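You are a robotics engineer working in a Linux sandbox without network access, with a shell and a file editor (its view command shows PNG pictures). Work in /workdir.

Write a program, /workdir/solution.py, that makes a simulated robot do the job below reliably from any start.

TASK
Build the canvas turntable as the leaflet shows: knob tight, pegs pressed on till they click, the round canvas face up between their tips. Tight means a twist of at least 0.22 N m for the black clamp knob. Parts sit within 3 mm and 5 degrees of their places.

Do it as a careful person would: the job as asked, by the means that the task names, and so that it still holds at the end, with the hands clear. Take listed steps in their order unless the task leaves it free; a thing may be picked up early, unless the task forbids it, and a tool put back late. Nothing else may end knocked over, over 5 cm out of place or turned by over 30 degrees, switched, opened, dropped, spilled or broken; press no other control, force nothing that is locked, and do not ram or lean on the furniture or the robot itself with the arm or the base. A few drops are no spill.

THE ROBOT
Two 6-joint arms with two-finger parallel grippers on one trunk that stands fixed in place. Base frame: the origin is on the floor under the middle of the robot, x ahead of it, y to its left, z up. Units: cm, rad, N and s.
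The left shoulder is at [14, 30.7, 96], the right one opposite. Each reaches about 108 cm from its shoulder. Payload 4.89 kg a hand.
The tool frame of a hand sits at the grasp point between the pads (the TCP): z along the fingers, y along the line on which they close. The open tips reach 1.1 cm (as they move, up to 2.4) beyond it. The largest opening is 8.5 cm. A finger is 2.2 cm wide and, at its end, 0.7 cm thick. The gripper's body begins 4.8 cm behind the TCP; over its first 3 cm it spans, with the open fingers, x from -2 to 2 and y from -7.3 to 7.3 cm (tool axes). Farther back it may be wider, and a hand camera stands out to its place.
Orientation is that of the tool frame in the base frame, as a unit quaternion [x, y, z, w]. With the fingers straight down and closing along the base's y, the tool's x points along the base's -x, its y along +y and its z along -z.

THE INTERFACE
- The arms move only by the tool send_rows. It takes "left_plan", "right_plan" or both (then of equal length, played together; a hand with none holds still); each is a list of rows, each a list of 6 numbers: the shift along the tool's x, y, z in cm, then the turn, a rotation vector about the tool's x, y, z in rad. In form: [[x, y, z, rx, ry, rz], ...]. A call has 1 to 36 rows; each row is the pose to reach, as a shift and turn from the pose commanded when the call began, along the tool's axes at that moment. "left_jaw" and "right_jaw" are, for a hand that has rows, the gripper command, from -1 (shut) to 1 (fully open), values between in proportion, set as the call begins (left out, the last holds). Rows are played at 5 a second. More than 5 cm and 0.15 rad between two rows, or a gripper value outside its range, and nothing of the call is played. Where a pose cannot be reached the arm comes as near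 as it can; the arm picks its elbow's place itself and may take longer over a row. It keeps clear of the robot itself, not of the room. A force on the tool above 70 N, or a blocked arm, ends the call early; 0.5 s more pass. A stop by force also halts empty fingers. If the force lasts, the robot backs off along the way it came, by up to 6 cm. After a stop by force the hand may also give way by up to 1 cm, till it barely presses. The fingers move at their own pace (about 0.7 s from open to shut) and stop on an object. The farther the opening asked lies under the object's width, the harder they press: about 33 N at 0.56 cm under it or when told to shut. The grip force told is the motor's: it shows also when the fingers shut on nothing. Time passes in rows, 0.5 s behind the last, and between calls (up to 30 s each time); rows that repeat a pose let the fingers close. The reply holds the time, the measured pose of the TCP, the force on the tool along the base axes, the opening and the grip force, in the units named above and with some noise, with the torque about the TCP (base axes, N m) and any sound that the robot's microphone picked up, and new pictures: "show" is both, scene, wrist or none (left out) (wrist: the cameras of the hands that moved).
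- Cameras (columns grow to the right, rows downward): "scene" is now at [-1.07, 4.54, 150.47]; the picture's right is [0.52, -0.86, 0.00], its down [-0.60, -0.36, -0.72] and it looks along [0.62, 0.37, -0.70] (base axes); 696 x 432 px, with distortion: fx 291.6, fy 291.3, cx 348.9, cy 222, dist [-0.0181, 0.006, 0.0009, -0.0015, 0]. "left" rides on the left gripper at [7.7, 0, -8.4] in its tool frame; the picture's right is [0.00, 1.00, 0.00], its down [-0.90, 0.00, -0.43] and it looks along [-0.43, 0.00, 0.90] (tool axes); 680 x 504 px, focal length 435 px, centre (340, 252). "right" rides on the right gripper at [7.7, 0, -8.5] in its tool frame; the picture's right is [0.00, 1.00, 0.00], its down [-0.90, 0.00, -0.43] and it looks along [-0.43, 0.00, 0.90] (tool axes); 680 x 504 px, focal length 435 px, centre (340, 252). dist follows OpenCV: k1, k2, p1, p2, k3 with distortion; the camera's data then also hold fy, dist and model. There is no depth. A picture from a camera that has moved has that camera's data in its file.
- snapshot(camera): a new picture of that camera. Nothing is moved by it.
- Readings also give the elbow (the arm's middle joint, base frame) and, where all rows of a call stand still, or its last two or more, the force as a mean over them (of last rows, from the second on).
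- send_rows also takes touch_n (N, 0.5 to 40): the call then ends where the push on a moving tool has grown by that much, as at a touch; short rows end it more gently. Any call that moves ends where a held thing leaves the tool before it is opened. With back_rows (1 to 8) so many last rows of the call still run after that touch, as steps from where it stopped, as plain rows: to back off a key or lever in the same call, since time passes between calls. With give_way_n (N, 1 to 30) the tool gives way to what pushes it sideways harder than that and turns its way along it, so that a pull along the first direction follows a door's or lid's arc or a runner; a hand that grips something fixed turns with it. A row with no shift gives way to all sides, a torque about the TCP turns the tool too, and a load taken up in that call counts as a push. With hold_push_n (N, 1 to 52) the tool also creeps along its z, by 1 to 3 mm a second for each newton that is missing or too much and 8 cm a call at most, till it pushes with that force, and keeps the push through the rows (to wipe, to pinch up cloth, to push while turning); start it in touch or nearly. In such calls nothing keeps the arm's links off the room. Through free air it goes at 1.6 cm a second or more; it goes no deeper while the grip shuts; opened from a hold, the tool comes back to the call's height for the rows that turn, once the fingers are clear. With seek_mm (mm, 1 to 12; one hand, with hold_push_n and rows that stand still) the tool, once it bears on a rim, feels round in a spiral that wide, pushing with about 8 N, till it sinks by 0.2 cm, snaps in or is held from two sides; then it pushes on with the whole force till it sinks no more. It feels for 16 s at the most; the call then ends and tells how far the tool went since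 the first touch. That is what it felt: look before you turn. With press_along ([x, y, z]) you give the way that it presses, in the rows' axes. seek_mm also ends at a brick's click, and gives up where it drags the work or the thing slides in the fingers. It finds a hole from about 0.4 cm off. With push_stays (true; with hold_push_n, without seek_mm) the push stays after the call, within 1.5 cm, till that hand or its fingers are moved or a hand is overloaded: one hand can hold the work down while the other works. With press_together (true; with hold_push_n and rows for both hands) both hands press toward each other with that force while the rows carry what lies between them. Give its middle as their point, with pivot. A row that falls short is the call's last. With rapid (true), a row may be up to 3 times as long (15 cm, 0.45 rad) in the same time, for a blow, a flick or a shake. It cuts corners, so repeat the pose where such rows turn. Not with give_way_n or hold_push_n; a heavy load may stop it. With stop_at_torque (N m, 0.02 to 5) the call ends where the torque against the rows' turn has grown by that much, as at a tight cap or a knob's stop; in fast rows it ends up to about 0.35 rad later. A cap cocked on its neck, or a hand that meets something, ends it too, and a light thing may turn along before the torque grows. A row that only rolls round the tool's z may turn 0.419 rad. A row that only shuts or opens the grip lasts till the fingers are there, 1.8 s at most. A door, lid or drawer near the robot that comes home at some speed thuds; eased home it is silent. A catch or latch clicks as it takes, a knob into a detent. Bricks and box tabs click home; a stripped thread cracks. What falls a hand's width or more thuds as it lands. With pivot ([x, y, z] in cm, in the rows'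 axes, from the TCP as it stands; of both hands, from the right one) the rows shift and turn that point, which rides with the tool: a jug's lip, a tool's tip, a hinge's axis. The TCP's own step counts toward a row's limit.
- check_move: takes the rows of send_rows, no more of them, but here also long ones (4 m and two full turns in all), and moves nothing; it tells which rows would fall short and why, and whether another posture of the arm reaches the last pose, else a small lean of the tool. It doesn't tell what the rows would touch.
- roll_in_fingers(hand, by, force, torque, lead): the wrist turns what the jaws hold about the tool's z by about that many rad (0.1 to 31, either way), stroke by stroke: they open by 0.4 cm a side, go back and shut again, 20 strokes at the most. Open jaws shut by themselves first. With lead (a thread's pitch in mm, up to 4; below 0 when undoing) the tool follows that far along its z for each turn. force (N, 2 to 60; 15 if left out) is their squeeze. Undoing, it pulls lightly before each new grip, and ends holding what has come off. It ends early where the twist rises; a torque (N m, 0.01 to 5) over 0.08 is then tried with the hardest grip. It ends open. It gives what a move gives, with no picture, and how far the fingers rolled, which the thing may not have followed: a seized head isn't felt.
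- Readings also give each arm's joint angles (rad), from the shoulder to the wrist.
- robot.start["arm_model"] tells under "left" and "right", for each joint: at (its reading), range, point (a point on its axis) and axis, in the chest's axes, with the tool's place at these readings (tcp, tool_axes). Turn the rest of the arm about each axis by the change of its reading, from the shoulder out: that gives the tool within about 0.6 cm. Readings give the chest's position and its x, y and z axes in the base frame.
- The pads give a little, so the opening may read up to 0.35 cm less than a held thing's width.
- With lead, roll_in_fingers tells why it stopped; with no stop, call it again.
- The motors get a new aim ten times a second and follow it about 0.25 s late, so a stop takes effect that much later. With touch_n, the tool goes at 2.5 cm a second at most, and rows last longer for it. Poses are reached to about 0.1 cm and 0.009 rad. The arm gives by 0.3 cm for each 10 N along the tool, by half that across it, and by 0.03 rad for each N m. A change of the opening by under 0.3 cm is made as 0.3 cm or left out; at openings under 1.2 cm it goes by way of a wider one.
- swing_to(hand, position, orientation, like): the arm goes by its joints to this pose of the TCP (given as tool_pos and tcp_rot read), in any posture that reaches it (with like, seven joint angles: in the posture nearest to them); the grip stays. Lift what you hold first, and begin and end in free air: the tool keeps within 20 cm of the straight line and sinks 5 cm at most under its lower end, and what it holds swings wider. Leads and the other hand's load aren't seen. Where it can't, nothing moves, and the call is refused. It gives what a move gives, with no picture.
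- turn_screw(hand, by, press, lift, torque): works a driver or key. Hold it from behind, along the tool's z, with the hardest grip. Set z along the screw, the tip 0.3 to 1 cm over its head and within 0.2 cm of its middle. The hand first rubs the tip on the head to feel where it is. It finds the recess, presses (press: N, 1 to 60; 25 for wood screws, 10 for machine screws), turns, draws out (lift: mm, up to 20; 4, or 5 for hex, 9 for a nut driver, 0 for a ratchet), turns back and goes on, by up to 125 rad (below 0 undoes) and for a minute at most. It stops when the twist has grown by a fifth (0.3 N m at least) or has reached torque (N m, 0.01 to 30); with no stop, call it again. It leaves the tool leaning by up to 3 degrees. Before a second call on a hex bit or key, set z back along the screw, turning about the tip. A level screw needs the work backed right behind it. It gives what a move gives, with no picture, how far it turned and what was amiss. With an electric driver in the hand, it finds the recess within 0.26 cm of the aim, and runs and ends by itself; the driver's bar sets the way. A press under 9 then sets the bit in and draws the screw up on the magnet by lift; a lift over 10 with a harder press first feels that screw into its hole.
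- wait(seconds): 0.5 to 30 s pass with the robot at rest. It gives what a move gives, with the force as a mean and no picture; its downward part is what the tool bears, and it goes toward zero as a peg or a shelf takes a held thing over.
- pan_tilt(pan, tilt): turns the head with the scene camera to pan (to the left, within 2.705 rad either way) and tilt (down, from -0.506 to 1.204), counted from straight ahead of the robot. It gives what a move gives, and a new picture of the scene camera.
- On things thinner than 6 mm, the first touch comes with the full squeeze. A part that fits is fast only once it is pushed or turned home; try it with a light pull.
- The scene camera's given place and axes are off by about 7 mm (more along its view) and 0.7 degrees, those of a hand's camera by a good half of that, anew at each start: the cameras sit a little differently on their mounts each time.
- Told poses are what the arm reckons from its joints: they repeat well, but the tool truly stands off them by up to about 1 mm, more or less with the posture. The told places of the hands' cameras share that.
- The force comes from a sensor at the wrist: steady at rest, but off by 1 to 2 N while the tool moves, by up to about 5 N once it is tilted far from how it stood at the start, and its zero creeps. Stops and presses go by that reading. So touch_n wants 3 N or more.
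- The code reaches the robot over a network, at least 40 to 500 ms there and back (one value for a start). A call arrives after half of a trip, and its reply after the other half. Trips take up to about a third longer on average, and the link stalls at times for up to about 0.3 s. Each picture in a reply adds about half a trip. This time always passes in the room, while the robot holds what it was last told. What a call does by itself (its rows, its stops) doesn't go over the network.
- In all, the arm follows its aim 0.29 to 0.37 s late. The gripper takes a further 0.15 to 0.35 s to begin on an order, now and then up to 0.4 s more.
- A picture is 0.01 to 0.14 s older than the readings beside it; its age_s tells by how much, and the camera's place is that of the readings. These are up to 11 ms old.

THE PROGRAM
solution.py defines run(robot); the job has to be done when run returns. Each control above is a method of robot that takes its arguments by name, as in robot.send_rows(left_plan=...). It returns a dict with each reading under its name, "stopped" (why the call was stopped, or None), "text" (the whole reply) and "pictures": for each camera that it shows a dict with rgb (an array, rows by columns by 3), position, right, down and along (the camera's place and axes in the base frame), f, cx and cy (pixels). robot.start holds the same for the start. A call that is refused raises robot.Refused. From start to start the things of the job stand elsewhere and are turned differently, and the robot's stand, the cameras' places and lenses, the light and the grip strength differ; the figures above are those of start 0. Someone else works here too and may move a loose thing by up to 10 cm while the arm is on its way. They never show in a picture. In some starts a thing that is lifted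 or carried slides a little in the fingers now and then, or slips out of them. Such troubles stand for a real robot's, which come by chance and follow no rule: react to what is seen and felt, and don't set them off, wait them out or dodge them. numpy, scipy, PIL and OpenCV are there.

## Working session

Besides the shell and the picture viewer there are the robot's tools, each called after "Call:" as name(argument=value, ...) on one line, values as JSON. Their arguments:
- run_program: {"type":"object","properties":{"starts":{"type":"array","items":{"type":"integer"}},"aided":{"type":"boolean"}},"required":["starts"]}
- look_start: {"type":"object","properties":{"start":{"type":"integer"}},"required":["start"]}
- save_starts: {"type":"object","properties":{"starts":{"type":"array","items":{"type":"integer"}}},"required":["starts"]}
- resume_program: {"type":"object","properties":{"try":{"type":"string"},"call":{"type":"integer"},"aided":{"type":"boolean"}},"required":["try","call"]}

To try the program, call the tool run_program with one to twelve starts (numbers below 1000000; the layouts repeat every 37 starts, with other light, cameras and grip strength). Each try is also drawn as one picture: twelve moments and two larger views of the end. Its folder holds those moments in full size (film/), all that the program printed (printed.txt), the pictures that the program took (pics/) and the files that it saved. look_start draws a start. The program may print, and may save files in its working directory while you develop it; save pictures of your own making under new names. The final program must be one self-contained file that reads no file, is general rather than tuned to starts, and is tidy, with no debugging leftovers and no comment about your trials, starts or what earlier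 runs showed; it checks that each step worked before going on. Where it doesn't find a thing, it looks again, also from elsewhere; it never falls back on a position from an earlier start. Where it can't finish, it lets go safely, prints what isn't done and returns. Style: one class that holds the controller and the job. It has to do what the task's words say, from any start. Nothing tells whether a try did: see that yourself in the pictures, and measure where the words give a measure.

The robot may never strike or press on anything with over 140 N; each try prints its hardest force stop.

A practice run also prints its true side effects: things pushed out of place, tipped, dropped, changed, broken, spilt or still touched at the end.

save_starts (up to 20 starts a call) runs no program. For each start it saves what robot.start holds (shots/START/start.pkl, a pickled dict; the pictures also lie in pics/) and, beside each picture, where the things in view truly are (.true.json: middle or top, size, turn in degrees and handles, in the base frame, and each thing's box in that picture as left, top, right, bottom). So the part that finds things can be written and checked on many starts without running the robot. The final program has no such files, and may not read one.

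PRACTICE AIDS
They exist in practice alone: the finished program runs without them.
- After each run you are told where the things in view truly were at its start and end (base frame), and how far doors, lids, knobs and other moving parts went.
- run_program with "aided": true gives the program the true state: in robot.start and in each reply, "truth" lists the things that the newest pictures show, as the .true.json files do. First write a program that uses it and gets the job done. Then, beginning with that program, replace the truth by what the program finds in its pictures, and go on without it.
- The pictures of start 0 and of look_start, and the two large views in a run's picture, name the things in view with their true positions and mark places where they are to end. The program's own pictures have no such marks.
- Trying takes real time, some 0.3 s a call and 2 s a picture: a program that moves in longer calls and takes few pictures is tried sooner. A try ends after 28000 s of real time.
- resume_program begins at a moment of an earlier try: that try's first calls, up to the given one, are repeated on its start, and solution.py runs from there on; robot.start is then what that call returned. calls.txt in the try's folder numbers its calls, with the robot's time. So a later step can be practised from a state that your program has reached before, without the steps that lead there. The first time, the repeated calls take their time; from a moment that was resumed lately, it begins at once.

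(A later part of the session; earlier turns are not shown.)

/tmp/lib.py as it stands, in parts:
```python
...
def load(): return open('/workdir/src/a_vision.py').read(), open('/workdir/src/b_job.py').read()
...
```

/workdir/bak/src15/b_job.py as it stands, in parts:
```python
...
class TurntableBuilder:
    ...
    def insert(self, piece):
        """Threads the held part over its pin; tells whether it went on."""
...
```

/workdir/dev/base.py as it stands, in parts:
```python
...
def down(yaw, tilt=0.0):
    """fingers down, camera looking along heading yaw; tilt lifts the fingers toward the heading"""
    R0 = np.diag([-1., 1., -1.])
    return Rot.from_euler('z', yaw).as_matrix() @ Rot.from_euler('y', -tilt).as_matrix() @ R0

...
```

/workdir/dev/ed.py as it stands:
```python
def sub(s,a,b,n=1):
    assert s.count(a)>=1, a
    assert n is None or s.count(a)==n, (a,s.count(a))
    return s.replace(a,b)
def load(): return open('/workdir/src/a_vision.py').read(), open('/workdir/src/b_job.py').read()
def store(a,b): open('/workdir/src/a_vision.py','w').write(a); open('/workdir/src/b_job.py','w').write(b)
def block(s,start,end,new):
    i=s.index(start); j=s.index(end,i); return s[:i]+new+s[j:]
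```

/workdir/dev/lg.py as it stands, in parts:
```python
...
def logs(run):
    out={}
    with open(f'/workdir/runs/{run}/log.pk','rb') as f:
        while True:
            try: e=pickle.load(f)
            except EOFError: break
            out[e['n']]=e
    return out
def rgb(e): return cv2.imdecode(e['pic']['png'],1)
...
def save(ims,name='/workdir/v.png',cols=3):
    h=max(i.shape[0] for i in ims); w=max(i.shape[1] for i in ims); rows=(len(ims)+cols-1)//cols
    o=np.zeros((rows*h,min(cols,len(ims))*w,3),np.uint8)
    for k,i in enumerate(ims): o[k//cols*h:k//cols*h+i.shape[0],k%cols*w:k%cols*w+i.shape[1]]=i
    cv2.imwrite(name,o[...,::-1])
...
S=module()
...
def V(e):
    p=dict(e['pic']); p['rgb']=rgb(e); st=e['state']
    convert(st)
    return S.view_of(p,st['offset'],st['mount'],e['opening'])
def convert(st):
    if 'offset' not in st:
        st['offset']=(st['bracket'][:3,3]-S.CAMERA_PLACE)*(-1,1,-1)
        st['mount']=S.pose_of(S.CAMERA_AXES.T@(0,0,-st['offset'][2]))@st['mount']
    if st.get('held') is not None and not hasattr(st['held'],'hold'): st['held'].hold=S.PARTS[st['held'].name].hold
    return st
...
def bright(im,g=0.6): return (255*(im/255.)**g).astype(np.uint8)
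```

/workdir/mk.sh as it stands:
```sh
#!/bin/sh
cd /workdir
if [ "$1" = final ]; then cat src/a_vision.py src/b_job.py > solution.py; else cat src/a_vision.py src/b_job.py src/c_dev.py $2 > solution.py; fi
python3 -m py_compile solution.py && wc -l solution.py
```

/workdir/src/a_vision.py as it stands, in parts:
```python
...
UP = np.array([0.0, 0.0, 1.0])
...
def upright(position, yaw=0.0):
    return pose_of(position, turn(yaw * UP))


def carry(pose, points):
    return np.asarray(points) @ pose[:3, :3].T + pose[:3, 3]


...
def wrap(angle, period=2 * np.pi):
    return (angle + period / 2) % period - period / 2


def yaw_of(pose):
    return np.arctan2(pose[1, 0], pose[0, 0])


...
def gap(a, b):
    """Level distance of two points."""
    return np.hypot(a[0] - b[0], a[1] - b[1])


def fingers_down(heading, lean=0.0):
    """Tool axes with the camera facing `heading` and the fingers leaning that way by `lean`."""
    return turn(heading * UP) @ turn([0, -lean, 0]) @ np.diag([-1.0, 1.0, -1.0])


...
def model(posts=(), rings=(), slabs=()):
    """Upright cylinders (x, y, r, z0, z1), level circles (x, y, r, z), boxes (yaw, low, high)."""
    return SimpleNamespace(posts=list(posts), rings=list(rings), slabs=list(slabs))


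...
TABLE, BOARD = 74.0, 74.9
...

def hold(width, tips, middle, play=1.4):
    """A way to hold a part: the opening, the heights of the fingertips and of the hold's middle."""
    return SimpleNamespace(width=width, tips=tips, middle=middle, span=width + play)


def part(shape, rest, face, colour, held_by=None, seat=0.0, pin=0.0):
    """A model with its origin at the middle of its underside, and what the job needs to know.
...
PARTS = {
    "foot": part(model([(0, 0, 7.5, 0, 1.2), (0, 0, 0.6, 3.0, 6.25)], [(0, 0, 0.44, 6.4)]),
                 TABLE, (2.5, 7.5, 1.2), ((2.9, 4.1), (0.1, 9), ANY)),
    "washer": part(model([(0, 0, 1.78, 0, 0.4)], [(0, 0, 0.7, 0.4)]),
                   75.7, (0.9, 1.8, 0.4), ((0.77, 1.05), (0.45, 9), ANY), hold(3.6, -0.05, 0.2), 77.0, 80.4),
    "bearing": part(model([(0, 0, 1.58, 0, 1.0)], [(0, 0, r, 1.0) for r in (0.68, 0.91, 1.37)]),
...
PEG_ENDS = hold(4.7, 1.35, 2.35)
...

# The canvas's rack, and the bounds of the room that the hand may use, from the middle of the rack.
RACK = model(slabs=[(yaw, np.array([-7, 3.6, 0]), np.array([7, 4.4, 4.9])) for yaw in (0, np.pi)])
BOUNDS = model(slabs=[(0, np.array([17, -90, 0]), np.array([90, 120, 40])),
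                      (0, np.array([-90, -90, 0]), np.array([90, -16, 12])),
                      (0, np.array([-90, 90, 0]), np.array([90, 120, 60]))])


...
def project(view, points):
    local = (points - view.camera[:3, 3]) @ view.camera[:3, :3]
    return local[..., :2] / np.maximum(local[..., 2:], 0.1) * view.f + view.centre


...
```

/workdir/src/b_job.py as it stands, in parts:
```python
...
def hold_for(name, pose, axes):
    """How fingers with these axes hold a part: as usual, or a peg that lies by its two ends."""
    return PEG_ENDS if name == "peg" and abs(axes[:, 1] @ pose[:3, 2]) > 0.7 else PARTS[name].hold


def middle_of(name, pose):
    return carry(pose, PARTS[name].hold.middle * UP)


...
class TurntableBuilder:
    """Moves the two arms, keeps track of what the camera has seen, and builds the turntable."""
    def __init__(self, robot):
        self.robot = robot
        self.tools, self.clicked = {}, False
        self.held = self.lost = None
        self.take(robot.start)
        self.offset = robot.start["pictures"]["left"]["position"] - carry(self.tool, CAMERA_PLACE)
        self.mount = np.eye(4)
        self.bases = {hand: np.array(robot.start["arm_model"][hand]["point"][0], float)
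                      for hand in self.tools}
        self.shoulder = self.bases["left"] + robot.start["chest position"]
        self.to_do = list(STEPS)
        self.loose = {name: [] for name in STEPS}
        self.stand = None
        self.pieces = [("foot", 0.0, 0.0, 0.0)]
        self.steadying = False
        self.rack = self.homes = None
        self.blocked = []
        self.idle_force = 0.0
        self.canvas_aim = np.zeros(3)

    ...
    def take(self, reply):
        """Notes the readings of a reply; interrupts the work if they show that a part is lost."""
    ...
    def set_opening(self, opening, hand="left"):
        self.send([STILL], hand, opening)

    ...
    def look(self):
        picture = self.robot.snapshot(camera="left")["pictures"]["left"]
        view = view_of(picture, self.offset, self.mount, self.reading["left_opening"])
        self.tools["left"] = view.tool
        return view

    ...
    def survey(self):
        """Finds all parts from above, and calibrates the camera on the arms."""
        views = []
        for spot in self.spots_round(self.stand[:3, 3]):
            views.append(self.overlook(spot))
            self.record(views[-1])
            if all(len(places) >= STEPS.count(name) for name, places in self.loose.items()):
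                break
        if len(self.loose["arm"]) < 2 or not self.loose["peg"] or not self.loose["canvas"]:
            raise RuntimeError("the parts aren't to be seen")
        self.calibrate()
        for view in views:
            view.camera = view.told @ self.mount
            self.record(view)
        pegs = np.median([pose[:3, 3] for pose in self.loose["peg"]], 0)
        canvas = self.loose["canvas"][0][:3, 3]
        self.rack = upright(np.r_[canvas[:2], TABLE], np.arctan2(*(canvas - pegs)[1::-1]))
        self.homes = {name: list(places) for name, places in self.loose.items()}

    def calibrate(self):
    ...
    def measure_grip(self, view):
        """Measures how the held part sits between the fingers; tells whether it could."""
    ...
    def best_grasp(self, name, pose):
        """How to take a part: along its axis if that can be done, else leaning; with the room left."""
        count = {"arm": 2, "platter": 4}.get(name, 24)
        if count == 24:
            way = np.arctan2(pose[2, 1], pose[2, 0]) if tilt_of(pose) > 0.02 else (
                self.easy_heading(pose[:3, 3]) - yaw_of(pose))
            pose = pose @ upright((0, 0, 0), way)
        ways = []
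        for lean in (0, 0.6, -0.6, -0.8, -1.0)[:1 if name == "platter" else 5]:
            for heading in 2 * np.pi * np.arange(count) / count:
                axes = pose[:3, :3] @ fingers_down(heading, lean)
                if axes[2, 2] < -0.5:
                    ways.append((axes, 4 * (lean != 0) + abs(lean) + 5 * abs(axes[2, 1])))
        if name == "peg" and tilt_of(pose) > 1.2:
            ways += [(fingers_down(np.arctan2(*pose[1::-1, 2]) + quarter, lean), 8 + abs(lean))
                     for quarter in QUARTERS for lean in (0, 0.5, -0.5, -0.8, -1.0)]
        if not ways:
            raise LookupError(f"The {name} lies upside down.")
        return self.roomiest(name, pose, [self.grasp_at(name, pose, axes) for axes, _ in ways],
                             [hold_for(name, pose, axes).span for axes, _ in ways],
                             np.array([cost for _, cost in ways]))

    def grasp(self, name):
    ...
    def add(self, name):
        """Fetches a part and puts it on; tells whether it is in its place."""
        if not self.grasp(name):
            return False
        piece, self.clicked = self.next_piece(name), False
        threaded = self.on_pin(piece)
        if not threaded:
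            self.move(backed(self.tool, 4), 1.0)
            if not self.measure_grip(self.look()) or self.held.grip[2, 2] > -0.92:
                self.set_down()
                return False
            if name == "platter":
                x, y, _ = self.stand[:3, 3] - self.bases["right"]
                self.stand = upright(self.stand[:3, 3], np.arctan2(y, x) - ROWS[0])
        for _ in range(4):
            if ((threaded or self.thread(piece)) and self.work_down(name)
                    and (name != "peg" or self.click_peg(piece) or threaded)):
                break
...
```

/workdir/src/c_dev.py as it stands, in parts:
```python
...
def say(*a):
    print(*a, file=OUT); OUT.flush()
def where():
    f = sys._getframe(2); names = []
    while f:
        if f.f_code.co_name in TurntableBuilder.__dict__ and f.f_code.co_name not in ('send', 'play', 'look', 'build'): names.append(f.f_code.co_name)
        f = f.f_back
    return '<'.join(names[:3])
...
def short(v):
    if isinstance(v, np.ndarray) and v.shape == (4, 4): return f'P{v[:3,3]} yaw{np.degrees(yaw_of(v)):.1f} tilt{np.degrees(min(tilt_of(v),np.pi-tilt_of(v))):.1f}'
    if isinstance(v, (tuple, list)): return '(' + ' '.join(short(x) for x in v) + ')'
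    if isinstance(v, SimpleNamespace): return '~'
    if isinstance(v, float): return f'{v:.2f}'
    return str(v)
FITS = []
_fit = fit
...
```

View /workdir/v.png

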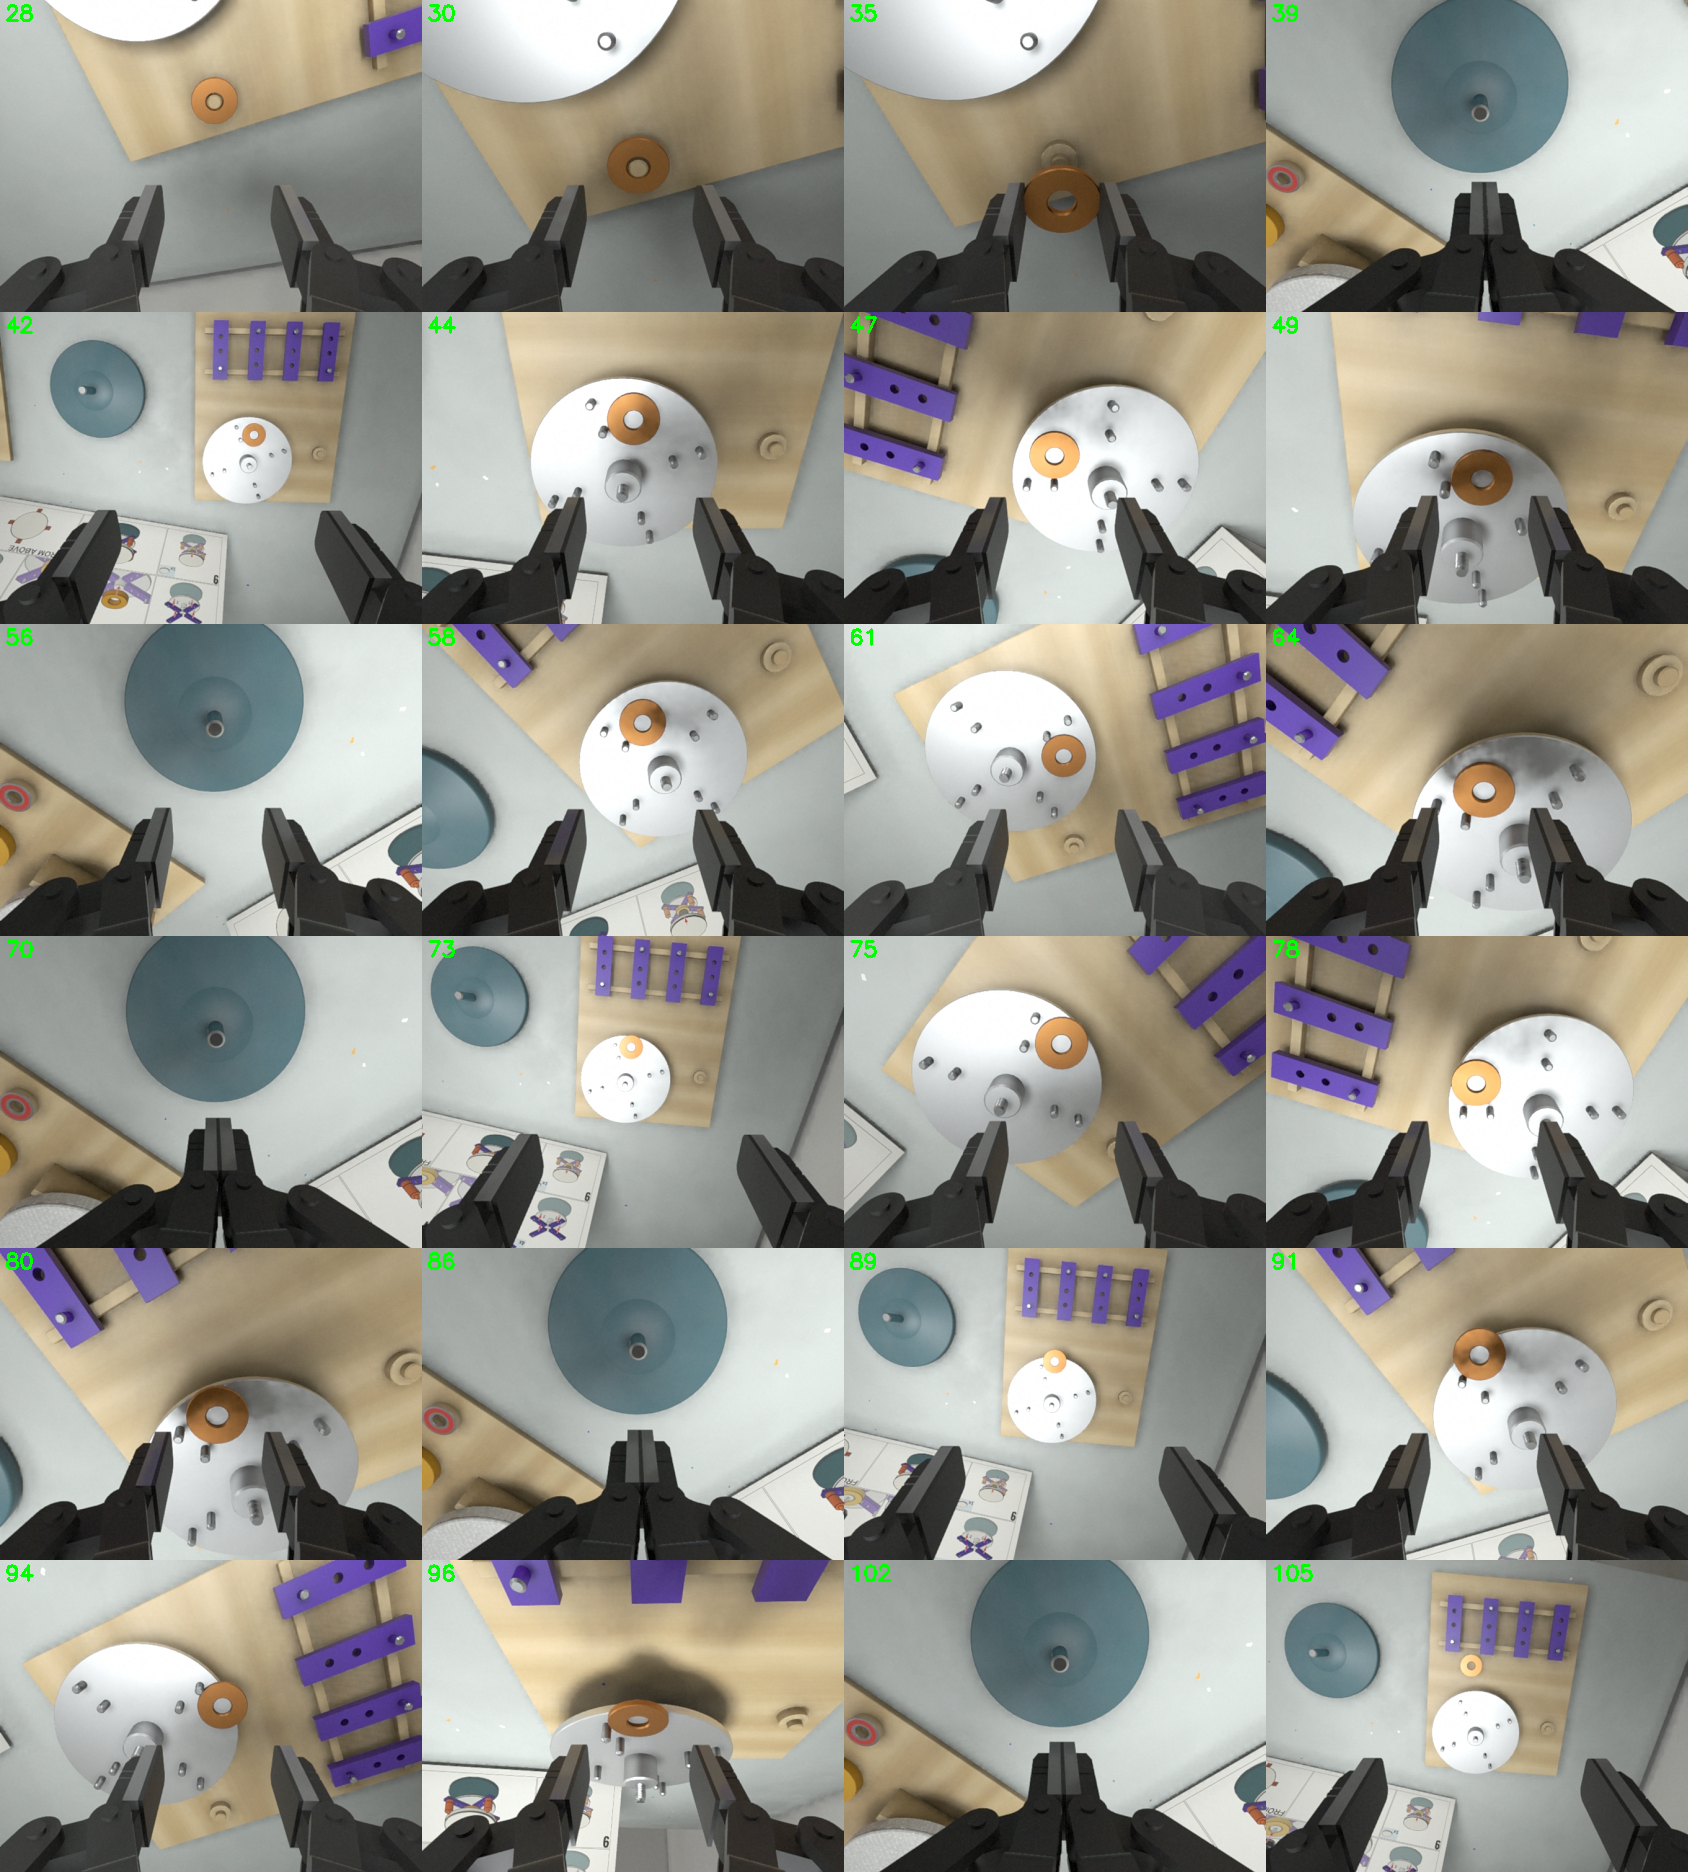

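```bash
cd /workdir && python3 - <<'E'
import json,glob,numpy as np
np.set_printoptions(precision=2,suppress=True,linewidth=200)
for s in (0,5,11,20,34):
    T={}
    for f in glob.glob(f'shots/{s}/pics/*.true.json'):
        d=json.load(open(f)); d=d if isinstance(d,list) else d.get('things',d)
        for t in d: T[(t['name'],tuple(t['centre']))]=t
    if s==0:
        for t in T.values():
            if 'board' in t['name'] or 'leaflet' in t['name'] or 'table' == t['name'][-5:]: print(t)
    for bn,names in (('arm board',('arm','platter','washer')),('canvas board',('canvas','peg','ring','knob','bearing'))):
        b=[t for t in T.values() if t['name']==bn]
        if not b: continue
        b=b[0]; a=np.radians(b['yaw']); R=np.array([[np.cos(a),np.sin(a)],[-np.sin(a),np.cos(a)]])
        print(s,bn,b['size'],[(t['name'].split()[-1],(R@(np.array(t['centre'][:2])-b['centre'][:2])).round(1).tolist()) for t in T.values() if t['name'].split()[-1] in names])
E
```

```text
{'name': 'arm board', 'centre': [43.8, 70.3, 75.4], 'size': [24.0, 32.0, 2.9], 'yaw': -36.0, 'tilt': 0, 'foot_top_z': [74.0, 76.9], 'box': [343, 0, 680, 331]}
0 arm board [24.0, 32.0, 2.9] [('washer', [-8.7, 7.0]), ('platter', [3.6, 7.9]), ('arm', [-8.2, -8.4]), ('arm', [-2.7, -8.5]), ('arm', [2.7, -8.6]), ('arm', [8.1, -8.6])]
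5 arm board [24.0, 32.0, 2.9] [('platter', [3.5, 8.0]), ('arm', [-2.7, -8.5]), ('arm', [2.7, -8.5]), ('arm', [8.1, -8.5])]
11 arm board [24.0, 32.0, 2.9] [('platter', [3.7, 8.0]), ('arm', [-8.2, -8.4]), ('arm', [-2.7, -8.5]), ('arm', [2.7, -8.6]), ('arm', [8.1, -8.6])]
20 arm board [24.0, 32.0, 2.9] [('washer', [-8.8, 7.0]), ('platter', [3.5, 8.0]), ('arm', [-8.1, -8.4]), ('arm', [-2.7, -8.5]), ('arm', [2.7, -8.5]), ('arm', [8.1, -8.5])]
34 arm board [24.0, 32.0, 2.9] [('platter', [3.5, 8.0]), ('arm', [-8.1, -8.5]), ('arm', [-2.7, -8.5]), ('arm', [2.7, -8.5]), ('arm', [8.1, -8.5])]
```

```bash
cd /workdir && cat > dev/c27.py <<'E'
import sys; sys.path.insert(0,'/workdir/dev')
from lg import *
L=logs('024_start60')
es=[e for e in L.values() if 'find' in e['where'] and e['state']['to_do'][0]=='arm']
print([e['n'] for e in es])
ims=[]
for e in (es[1],es[-1]):
    v=V(e); st=e['state']; arms=st['homes']['arm']
    mids=np.array([S.carry(p,[0.9,0,0]) for p in arms]); m=mids.mean(0); yaw=S.yaw_of(arms[0])
    print(mids,np.degrees([S.yaw_of(p) for p in arms]))
    P=S.upright(m,yaw)
    t=np.arange(-14,14,0.04)
    for z in (0,):
        pl=np.dstack(np.broadcast_arrays(t[None,:],t[:,None],z)); px=S.project(v,S.carry(P,pl)).astype(np.float32)
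        im=cv2.remap(rgb(e),px,None,cv2.INTER_CUBIC)
        for k in range(-14,14):
            u=int((k+14)/0.04); cv2.line(im,(u,0),(u,12 if k%5 else 25),(255,0,0),1); cv2.line(im,(0,u),(12 if k%5 else 25,u),(255,0,0),1)
        ims.append(bright(im,0.9))
save(ims,cols=2)
E
python3 dev/c27.py
```

```text
[70, 86, 102, 118]
[[40.74 61.55 75.68]
 [44.8  57.99 75.72]
 [32.61 68.69 75.65]
 [36.67 65.12 75.66]] [-131.29   48.62   48.65 -131.25]
[[40.74 61.55 75.68]
 [44.8  57.99 75.72]
 [32.61 68.69 75.65]
 [36.67 65.12 75.66]] [-131.29   48.62   48.65 -131.25]
```

View /workdir/v.png

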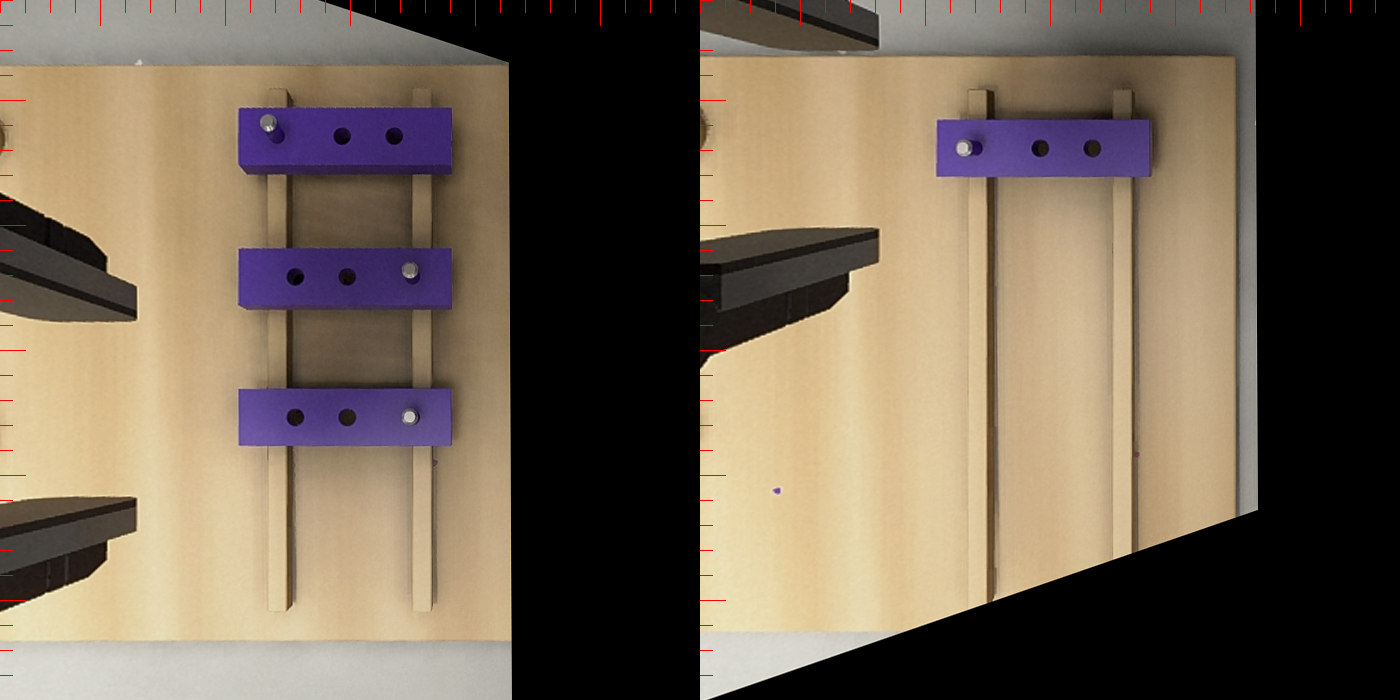

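```bash
cd /workdir && python3 - <<'E'
import sys; sys.path.insert(0,'/workdir/dev')
from lg import *
for r in ('024_start60','024_start62'):
    L=logs(r); T={}
    for e in L.values():
        for t in e['truth'] or []:
            if 'board' in t['name']: T[t['name']]=t
    st=e['state']; print(T)
    b=T['canvas board']; print(S.carry(np.linalg.inv(st['rack']),b['centre']), np.degrees(S.yaw_of(st['rack'])), b['yaw'])
    print({k:[S.carry(np.linalg.inv(st['rack']),p[:3,3]).round(1).tolist() for p in v] for k,v in st['homes'].items()})
E
grep -n "hold\.middle\|hold\.tips\|hold_for\|PEG_ENDS\|BOUNDS" src/*.py
```

```text
{'canvas board': {'name': 'canvas board', 'centre': [82.8, 31.0, 76.4], 'size': [24.0, 32.0, 4.9], 'yaw': -45.0, 'tilt': 0, 'foot_top_z': [74.0, 78.9]}, 'arm board': {'name': 'arm board', 'centre': [44.3, 69.8, 75.4], 'size': [24.0, 32.0, 2.9], 'yaw': -41.0, 'tilt': 0, 'foot_top_z': [74.0, 76.9]}}
[-7.34  0.04  2.4 ] 44.33883153812406 -45.0
{'washer': [[-1.5, 63.9, 1.8]], 'bearing': [[-13.0, 9.0, 0.9]], 'platter': [[0.5, 51.7, 1.7]], 'arm': [[-15.2, 51.3, 1.7], [-16.5, 45.8, 1.7], [-17.8, 62.0, 1.7], [-15.6, 56.7, 1.7]], 'ring': [[-13.0, 1.2, 0.8]], 'knob': [[-13.0, -7.5, 0.8]], 'peg': [[-20.5, 8.1, 0.9], [-20.5, -2.7, 0.8], [-20.5, 2.7, 0.9], [-20.5, -8.1, 0.8]], 'canvas': [[0.0, 0.0, 4.8]]}
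{'arm board': {'name': 'arm board', 'centre': [44.3, 69.7, 75.4], 'size': [24.0, 32.0, 2.9], 'yaw': -41.0, 'tilt': 0, 'foot_top_z': [74.0, 76.9]}, 'canvas board': {'name': 'canvas board', 'centre': [82.0, 30.3, 76.4], 'size': [24.0, 32.0, 4.9], 'yaw': -45.0, 'tilt': 0, 'foot_top_z': [74.0, 78.9]}}
[-7.4   0.02  2.4 ] 44.8933677196163 -45.0
{'washer': [[-0.0, 63.7, 1.7]], 'bearing': [[-12.9, 9.0, 0.9]], 'platter': [[2.0, 51.6, 1.6]], 'arm': [[-15.1, 45.6, 1.7], [-13.7, 51.2, 1.7], [-16.3, 61.8, 1.6], [-14.1, 56.6, 1.7]], 'ring': [[-13.0, 1.2, 0.8]], 'knob': [[-13.0, -7.5, 0.8]], 'peg': [[-20.5, 8.1, 0.9], [-20.5, 2.7, 0.9], [-20.5, -2.7, 0.9], [-20.5, -8.1, 0.8]], 'canvas': [[0.0, 0.0, 4.9]]}
src/a_vision.py:186:PEG_ENDS = hold(4.7, 1.35, 2.35)
src/a_vision.py:191:BOUNDS = model(slabs=[(0, np.array([17, -90, 0]), np.array([90, 120, 40])),
src/b_job.py:44:def hold_for(name, pose, axes):
src/b_job.py:46:    return PEG_ENDS if name == "peg" and abs(axes[:, 1] @ pose[:3, 2]) > 0.7 else PARTS[name].hold
src/b_job.py:50:    return carry(pose, PARTS[name].hold.middle * UP)
src/b_job.py:395:                    trial = turned(expected, tilt * expected[:3, 1], carry(expected, held.hold.middle * UP))
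src/b_job.py:444:                point = middle_of(name, pose) - part.hold.middle * UP
src/b_job.py:486:        things = [(self.built(), self.stand), (RACK, self.rack), (BOUNDS, self.rack)]
src/b_job.py:507:        hold = hold_for(name, pose, axes)
src/b_job.py:508:        tips = carry(pose, hold.middle * UP) + (hold.middle - hold.tips) * axes[:, 2]
src/b_job.py:510:        floor = max(lowest + min(hold.tips, 0.08), (BOARD if lowest > BOARD - 0.3 else TABLE) + 0.08)
src/b_job.py:533:                             [hold_for(name, pose, axes).span for axes, _ in ways],
src/b_job.py:540:        hold = hold_for(name, pose, goal[:3, :3])
src/b_job.py:559:        if np.linalg.norm(self.tool[:3, 3] - goal[:3, 3]) > 0.3 + 0.6 * (hold.middle - hold.tips):
src/b_job.py:565:        grip[1, 3] -= carry(grip, hold.middle * UP)[1]
src/b_job.py:888:        height = knob.seat + knob.hold.tips + finger_reach(knob.hold.width)
```

```bash
cd /workdir && cat > dev/e34.py <<'E'
import sys; sys.path.insert(0,'/workdir/dev')
from ed import *
a,b=load()
a=sub(a,'''def hold(width, tips, middle, play=1.4):
    """A way to hold a part: the opening, the heights of the fingertips and of the hold's middle."""
    return SimpleNamespace(width=width, tips=tips, middle=middle, span=width + play)
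''','''def hold(width, tips, middle, along=0.0):
    """A way to hold a part: its width there, the height of the fingertips, and the hold's middle."""
    return SimpleNamespace(width=width, span=width + 1.4, tips=tips, depth=middle - tips,
                           middle=np.array([along, 0.0, middle]))
''')
a=sub(a,"PEG_ENDS = hold(4.7, 1.35, 2.35)\n","PEG_ENDS, ARM_STUD = hold(4.7, 1.35, 2.35), hold(0.6, 0.92, 1.3, along=3.5)\n")
a=sub(a,'''# The canvas's rack, and the bounds of the room that the hand may use, from the middle of the rack.
''','''# The canvas's rack, and the bounds of the room that the hand may use, from the middle of the rack.
# The boards, and what bears parts on them, are drawn a little low: the fingertips go that far down.
''')
a=sub(a,'''                      (0, np.array([-90, 90, 0]), np.array([90, 120, 60]))])
''','''                      (0, np.array([-90, 90, 0]), np.array([90, 120, 60])),
                      (0, np.array([-23.4, -12, 0]), np.array([8.6, 12, 0.55]))])

# The board with the arms' rails and the posts for washer and platter, from the middle of the rails.
RAILS = model([(x, y, r, 0, z) for x, y in ((15.5, 8.75), (16.5, -3.55)) for r, z in ((1.2, 1.4), (0.6, 2.2))],
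              slabs=[(yaw, np.array([2.5, -10.4, 0]), np.array([3.3, 10.4, 1.4])) for yaw in (0, np.pi)]
              + [(0, np.array([-7.5, -12, 0]), np.array([24.5, 12, 0.55]))])
''')
b=sub(b,'''    """How fingers with these axes hold a part: as usual, or a peg that lies by its two ends."""
    return PEG_ENDS if name == "peg" and abs(axes[:, 1] @ pose[:3, 2]) > 0.7 else PARTS[name].hold
''','''    """How fingers with these axes hold a part: as usual, a peg by its ends, or an arm by its stud."""
    along, _, up = np.abs(axes[:, 1] @ pose[:3, :3])
    if name == "arm" and along > 0.5:
        return ARM_STUD
    return PEG_ENDS if name == "peg" and up > 0.7 else PARTS[name].hold
''')
b=sub(b,"carry(pose, PARTS[name].hold.middle * UP)","carry(pose, PARTS[name].hold.middle)")
b=sub(b,"carry(expected, held.hold.middle * UP)","carry(expected, held.hold.middle)")
b=sub(b,"middle_of(name, pose) - part.hold.middle * UP","middle_of(name, pose) - part.hold.middle")
b=sub(b,"carry(pose, hold.middle * UP) + (hold.middle - hold.tips) * axes[:, 2]","carry(pose, hold.middle) + hold.depth * axes[:, 2]")
b=sub(b,"0.6 * (hold.middle - hold.tips)","0.6 * hold.depth")
b=sub(b,"carry(grip, hold.middle * UP)[1]","carry(grip, hold.middle)[1]")
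b=sub(b,"(RACK, self.rack), (BOUNDS, self.rack)]","(RACK, self.rack), (BOUNDS, self.rack), (RAILS, self.rails)]")
b=sub(b,"self.rack = self.homes = None","self.rack = self.rails = self.homes = None")
b=sub(b,'''        self.homes = {name: list(places) for name, places in self.loose.items()}
''','''        arms = [carry(pose, (0.9, 0, 0)) for pose in self.loose["arm"]]
        lengthwise = yaw_of(self.rack) + np.median([wrap(yaw_of(pose) - yaw_of(self.rack), np.pi)
                                                    for pose in self.loose["arm"]])
        self.rails = upright(np.r_[np.median(arms, 0)[:2], TABLE], lengthwise)
        self.homes = {name: list(places) for name, places in self.loose.items()}
''')
b=sub(b,'''        if not ways:
            raise LookupError(f"The {name} lies upside down.")
''','''        if not ways:
            raise LookupError(f"The {name} lies upside down.")
        if name == "arm":
            ways += [(pose[:3, :3] @ fingers_down(side * heading), 7) for side in (-1, 1)
                     for heading in (0.8, np.pi / 2, 2.3)]
''')
b=sub(b,'''            if not self.measure_grip(self.look()) or self.held.grip[2, 2] > -0.92:
''','''            if (not self.measure_grip(self.look()) or self.held.grip[2, 2] > -0.92
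                    or self.held.hold is ARM_STUD):
''')
store(a,b)
E
python3 dev/e34.py && cat >> src/c_dev.py <<'E'
CHAOS = {}
_play = TurntableBuilder.play
def play(self, path, hand='left', opening=None, **options):
    w = where()
    if CHAOS and 'truth' in self.robot.start and self.held and hand == 'left' and len(path) > 6 and not hasattr(self.held, 'fate') and ('travel' in w or (w.startswith('move<lay_canvas') and gap(path[0][:3, 3], path[-1][:3, 3]) > 5)):
        rng = CHAOS.setdefault('rng', np.random.default_rng(int(1000 * sum(self.robot.start['pictures']['left']['position'])) + int(self.robot.start['pictures']['left']['rgb'].sum()) + CHAOS.get('seed', 0)))
        name = self.held.name; self.held.fate = True
        if name not in CHAOS.setdefault('done', []) and rng.random() < CHAOS.get(name, 0):
            CHAOS['done'].append(name)
            k = int(rng.integers(0, len(path) - 3)); held = self.held
            if k: _play(self, path[:k])
            self.held = None; say('    DROP', name, 'at row', k, 'of', len(path)); print(f'DROP@{self.robot.n}', end=' ')
            _play(self, path[k:k + 3], opening=held.hold.width + 0.7); self.set_opening(0)
            self.held = held; self.take(self.reading)
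    return _play(self, path, hand, opening, **options)
TurntableBuilder.play = play
E
cat > dev/chaos1.py <<'E'
CHAOS.update(washer=0.3, bearing=0.3, platter=0.3, arm=0.25, ring=0.4, knob=0.4, peg=0.2, canvas=0.7)
E
python3 - <<'E'
import re
s=open('/workdir/dev/lg.py').read()
s=s.replace("    return st\ndef overlay","""    for k in ('held',):
        h=st.get(k)
        if h is not None and not hasattr(h.hold,'depth'): h.hold=S.PARTS[h.name].hold if abs(h.hold.width-S.PARTS[h.name].hold.width)<0.01 else S.PEG_ENDS
    if 'rails' not in st and st.get('homes'):
        arms=st['homes']['arm']; y=S.yaw_of(st['rack'])
        st['rails']=S.upright(np.r_[np.median([S.carry(p,(0.9,0,0)) for p in arms],0)[:2],74.0],y+np.median([S.wrap(S.yaw_of(p)-y,np.pi) for p in arms]))
    return st
def builder(st):
    b=S.TurntableBuilder.__new__(S.TurntableBuilder); b.__dict__.update({'shoulder': np.array([6.0, 42.0, 96.0]), 'blocked': []}); b.__dict__.update(convert(st)); return b
def overlay""")
open('/workdir/dev/lg.py','w').write(s)
E
cat > dev/c28.py <<'E'
import sys; sys.path.insert(0,'/workdir/dev')
from lg import *
L=logs('024_start60')
for n in (22,26,38,54,70,86,118,134,150,210):
    e=L[min(L,key=lambda k:abs(k-n))]; 
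    if not e['state'].get('homes'): continue
    b=builder(e['state']); name=b.to_do[0]
    p=min(b.loose[name],key=b.turn_of) if b.loose[name] else None
    if p is None: continue
    t,r=b.best_grasp(name,p); print(e['n'],name,round(r,2),S.hold_for(name,p,t[:3,:3]).width,t[:3,2])
b=builder(L[118]['state']); print(S.carry(np.linalg.inv(b.rails),b.homes['washer'][0][:3,3]),S.carry(np.linalg.inv(b.rails),b.homes['platter'][0][:3,3]))
for x in (-1.4,-0.5,0,1,4.5,5.5,6):
    p=b.rails@S.upright((x,0,0.9),np.pi/2); t,r=b.best_grasp('arm',p); print(x,round(r,2),S.hold_for('arm',p,t[:3,:3]).width,t[:3,2],t[:3,3]-p[:3,3])
E
python3 dev/c28.py
```

```text
22 washer 1.38 3.6 [ 0.  0. -1.]
24 washer 1.31 3.6 [ 0.  0. -1.]
38 bearing 0.73 3.2 [ 0.  0. -1.]
54 platter 2.0 2.6 [ 0.  0. -1.]
70 arm 0.72 2.2 [ 0.  0. -1.]
86 arm 0.61 2.2 [ 0.  0. -1.]
118 arm 0.71 2.2 [ 0.  0. -1.]
134 ring 0.81 5.8 [ 0.  0. -1.]
150 knob 1.05 4.1 [ 0.  0. -1.]
209 peg 1.43 2.4 [ 0.  0. -1.]
[15.46  8.74  1.77] [16.55 -3.5   1.71]
-1.4 0.43 0.6 [ 0.  0. -1.] [-2.63  2.31  3.31]
-0.5 1.0 0.6 [ 0.  0. -1.] [-2.63  2.31  3.31]
0 1.28 0.6 [ 0.  0. -1.] [-2.63  2.31  3.31]
1 0.59 0.6 [ 0.  0. -1.] [-2.63  2.31  3.31]
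4.5 0.44 0.6 [ 0.  0. -1.] [-2.63  2.31  3.31]
5.5 1.18 0.6 [ 0.  0. -1.] [-2.63  2.31  3.31]
6 1.28 0.6 [ 0.  0. -1.] [-2.63  2.31  3.31]
```

```bash
cd /workdir && ./mk.sh dev dev/chaos1.py
```

```text
1818 solution.py
```

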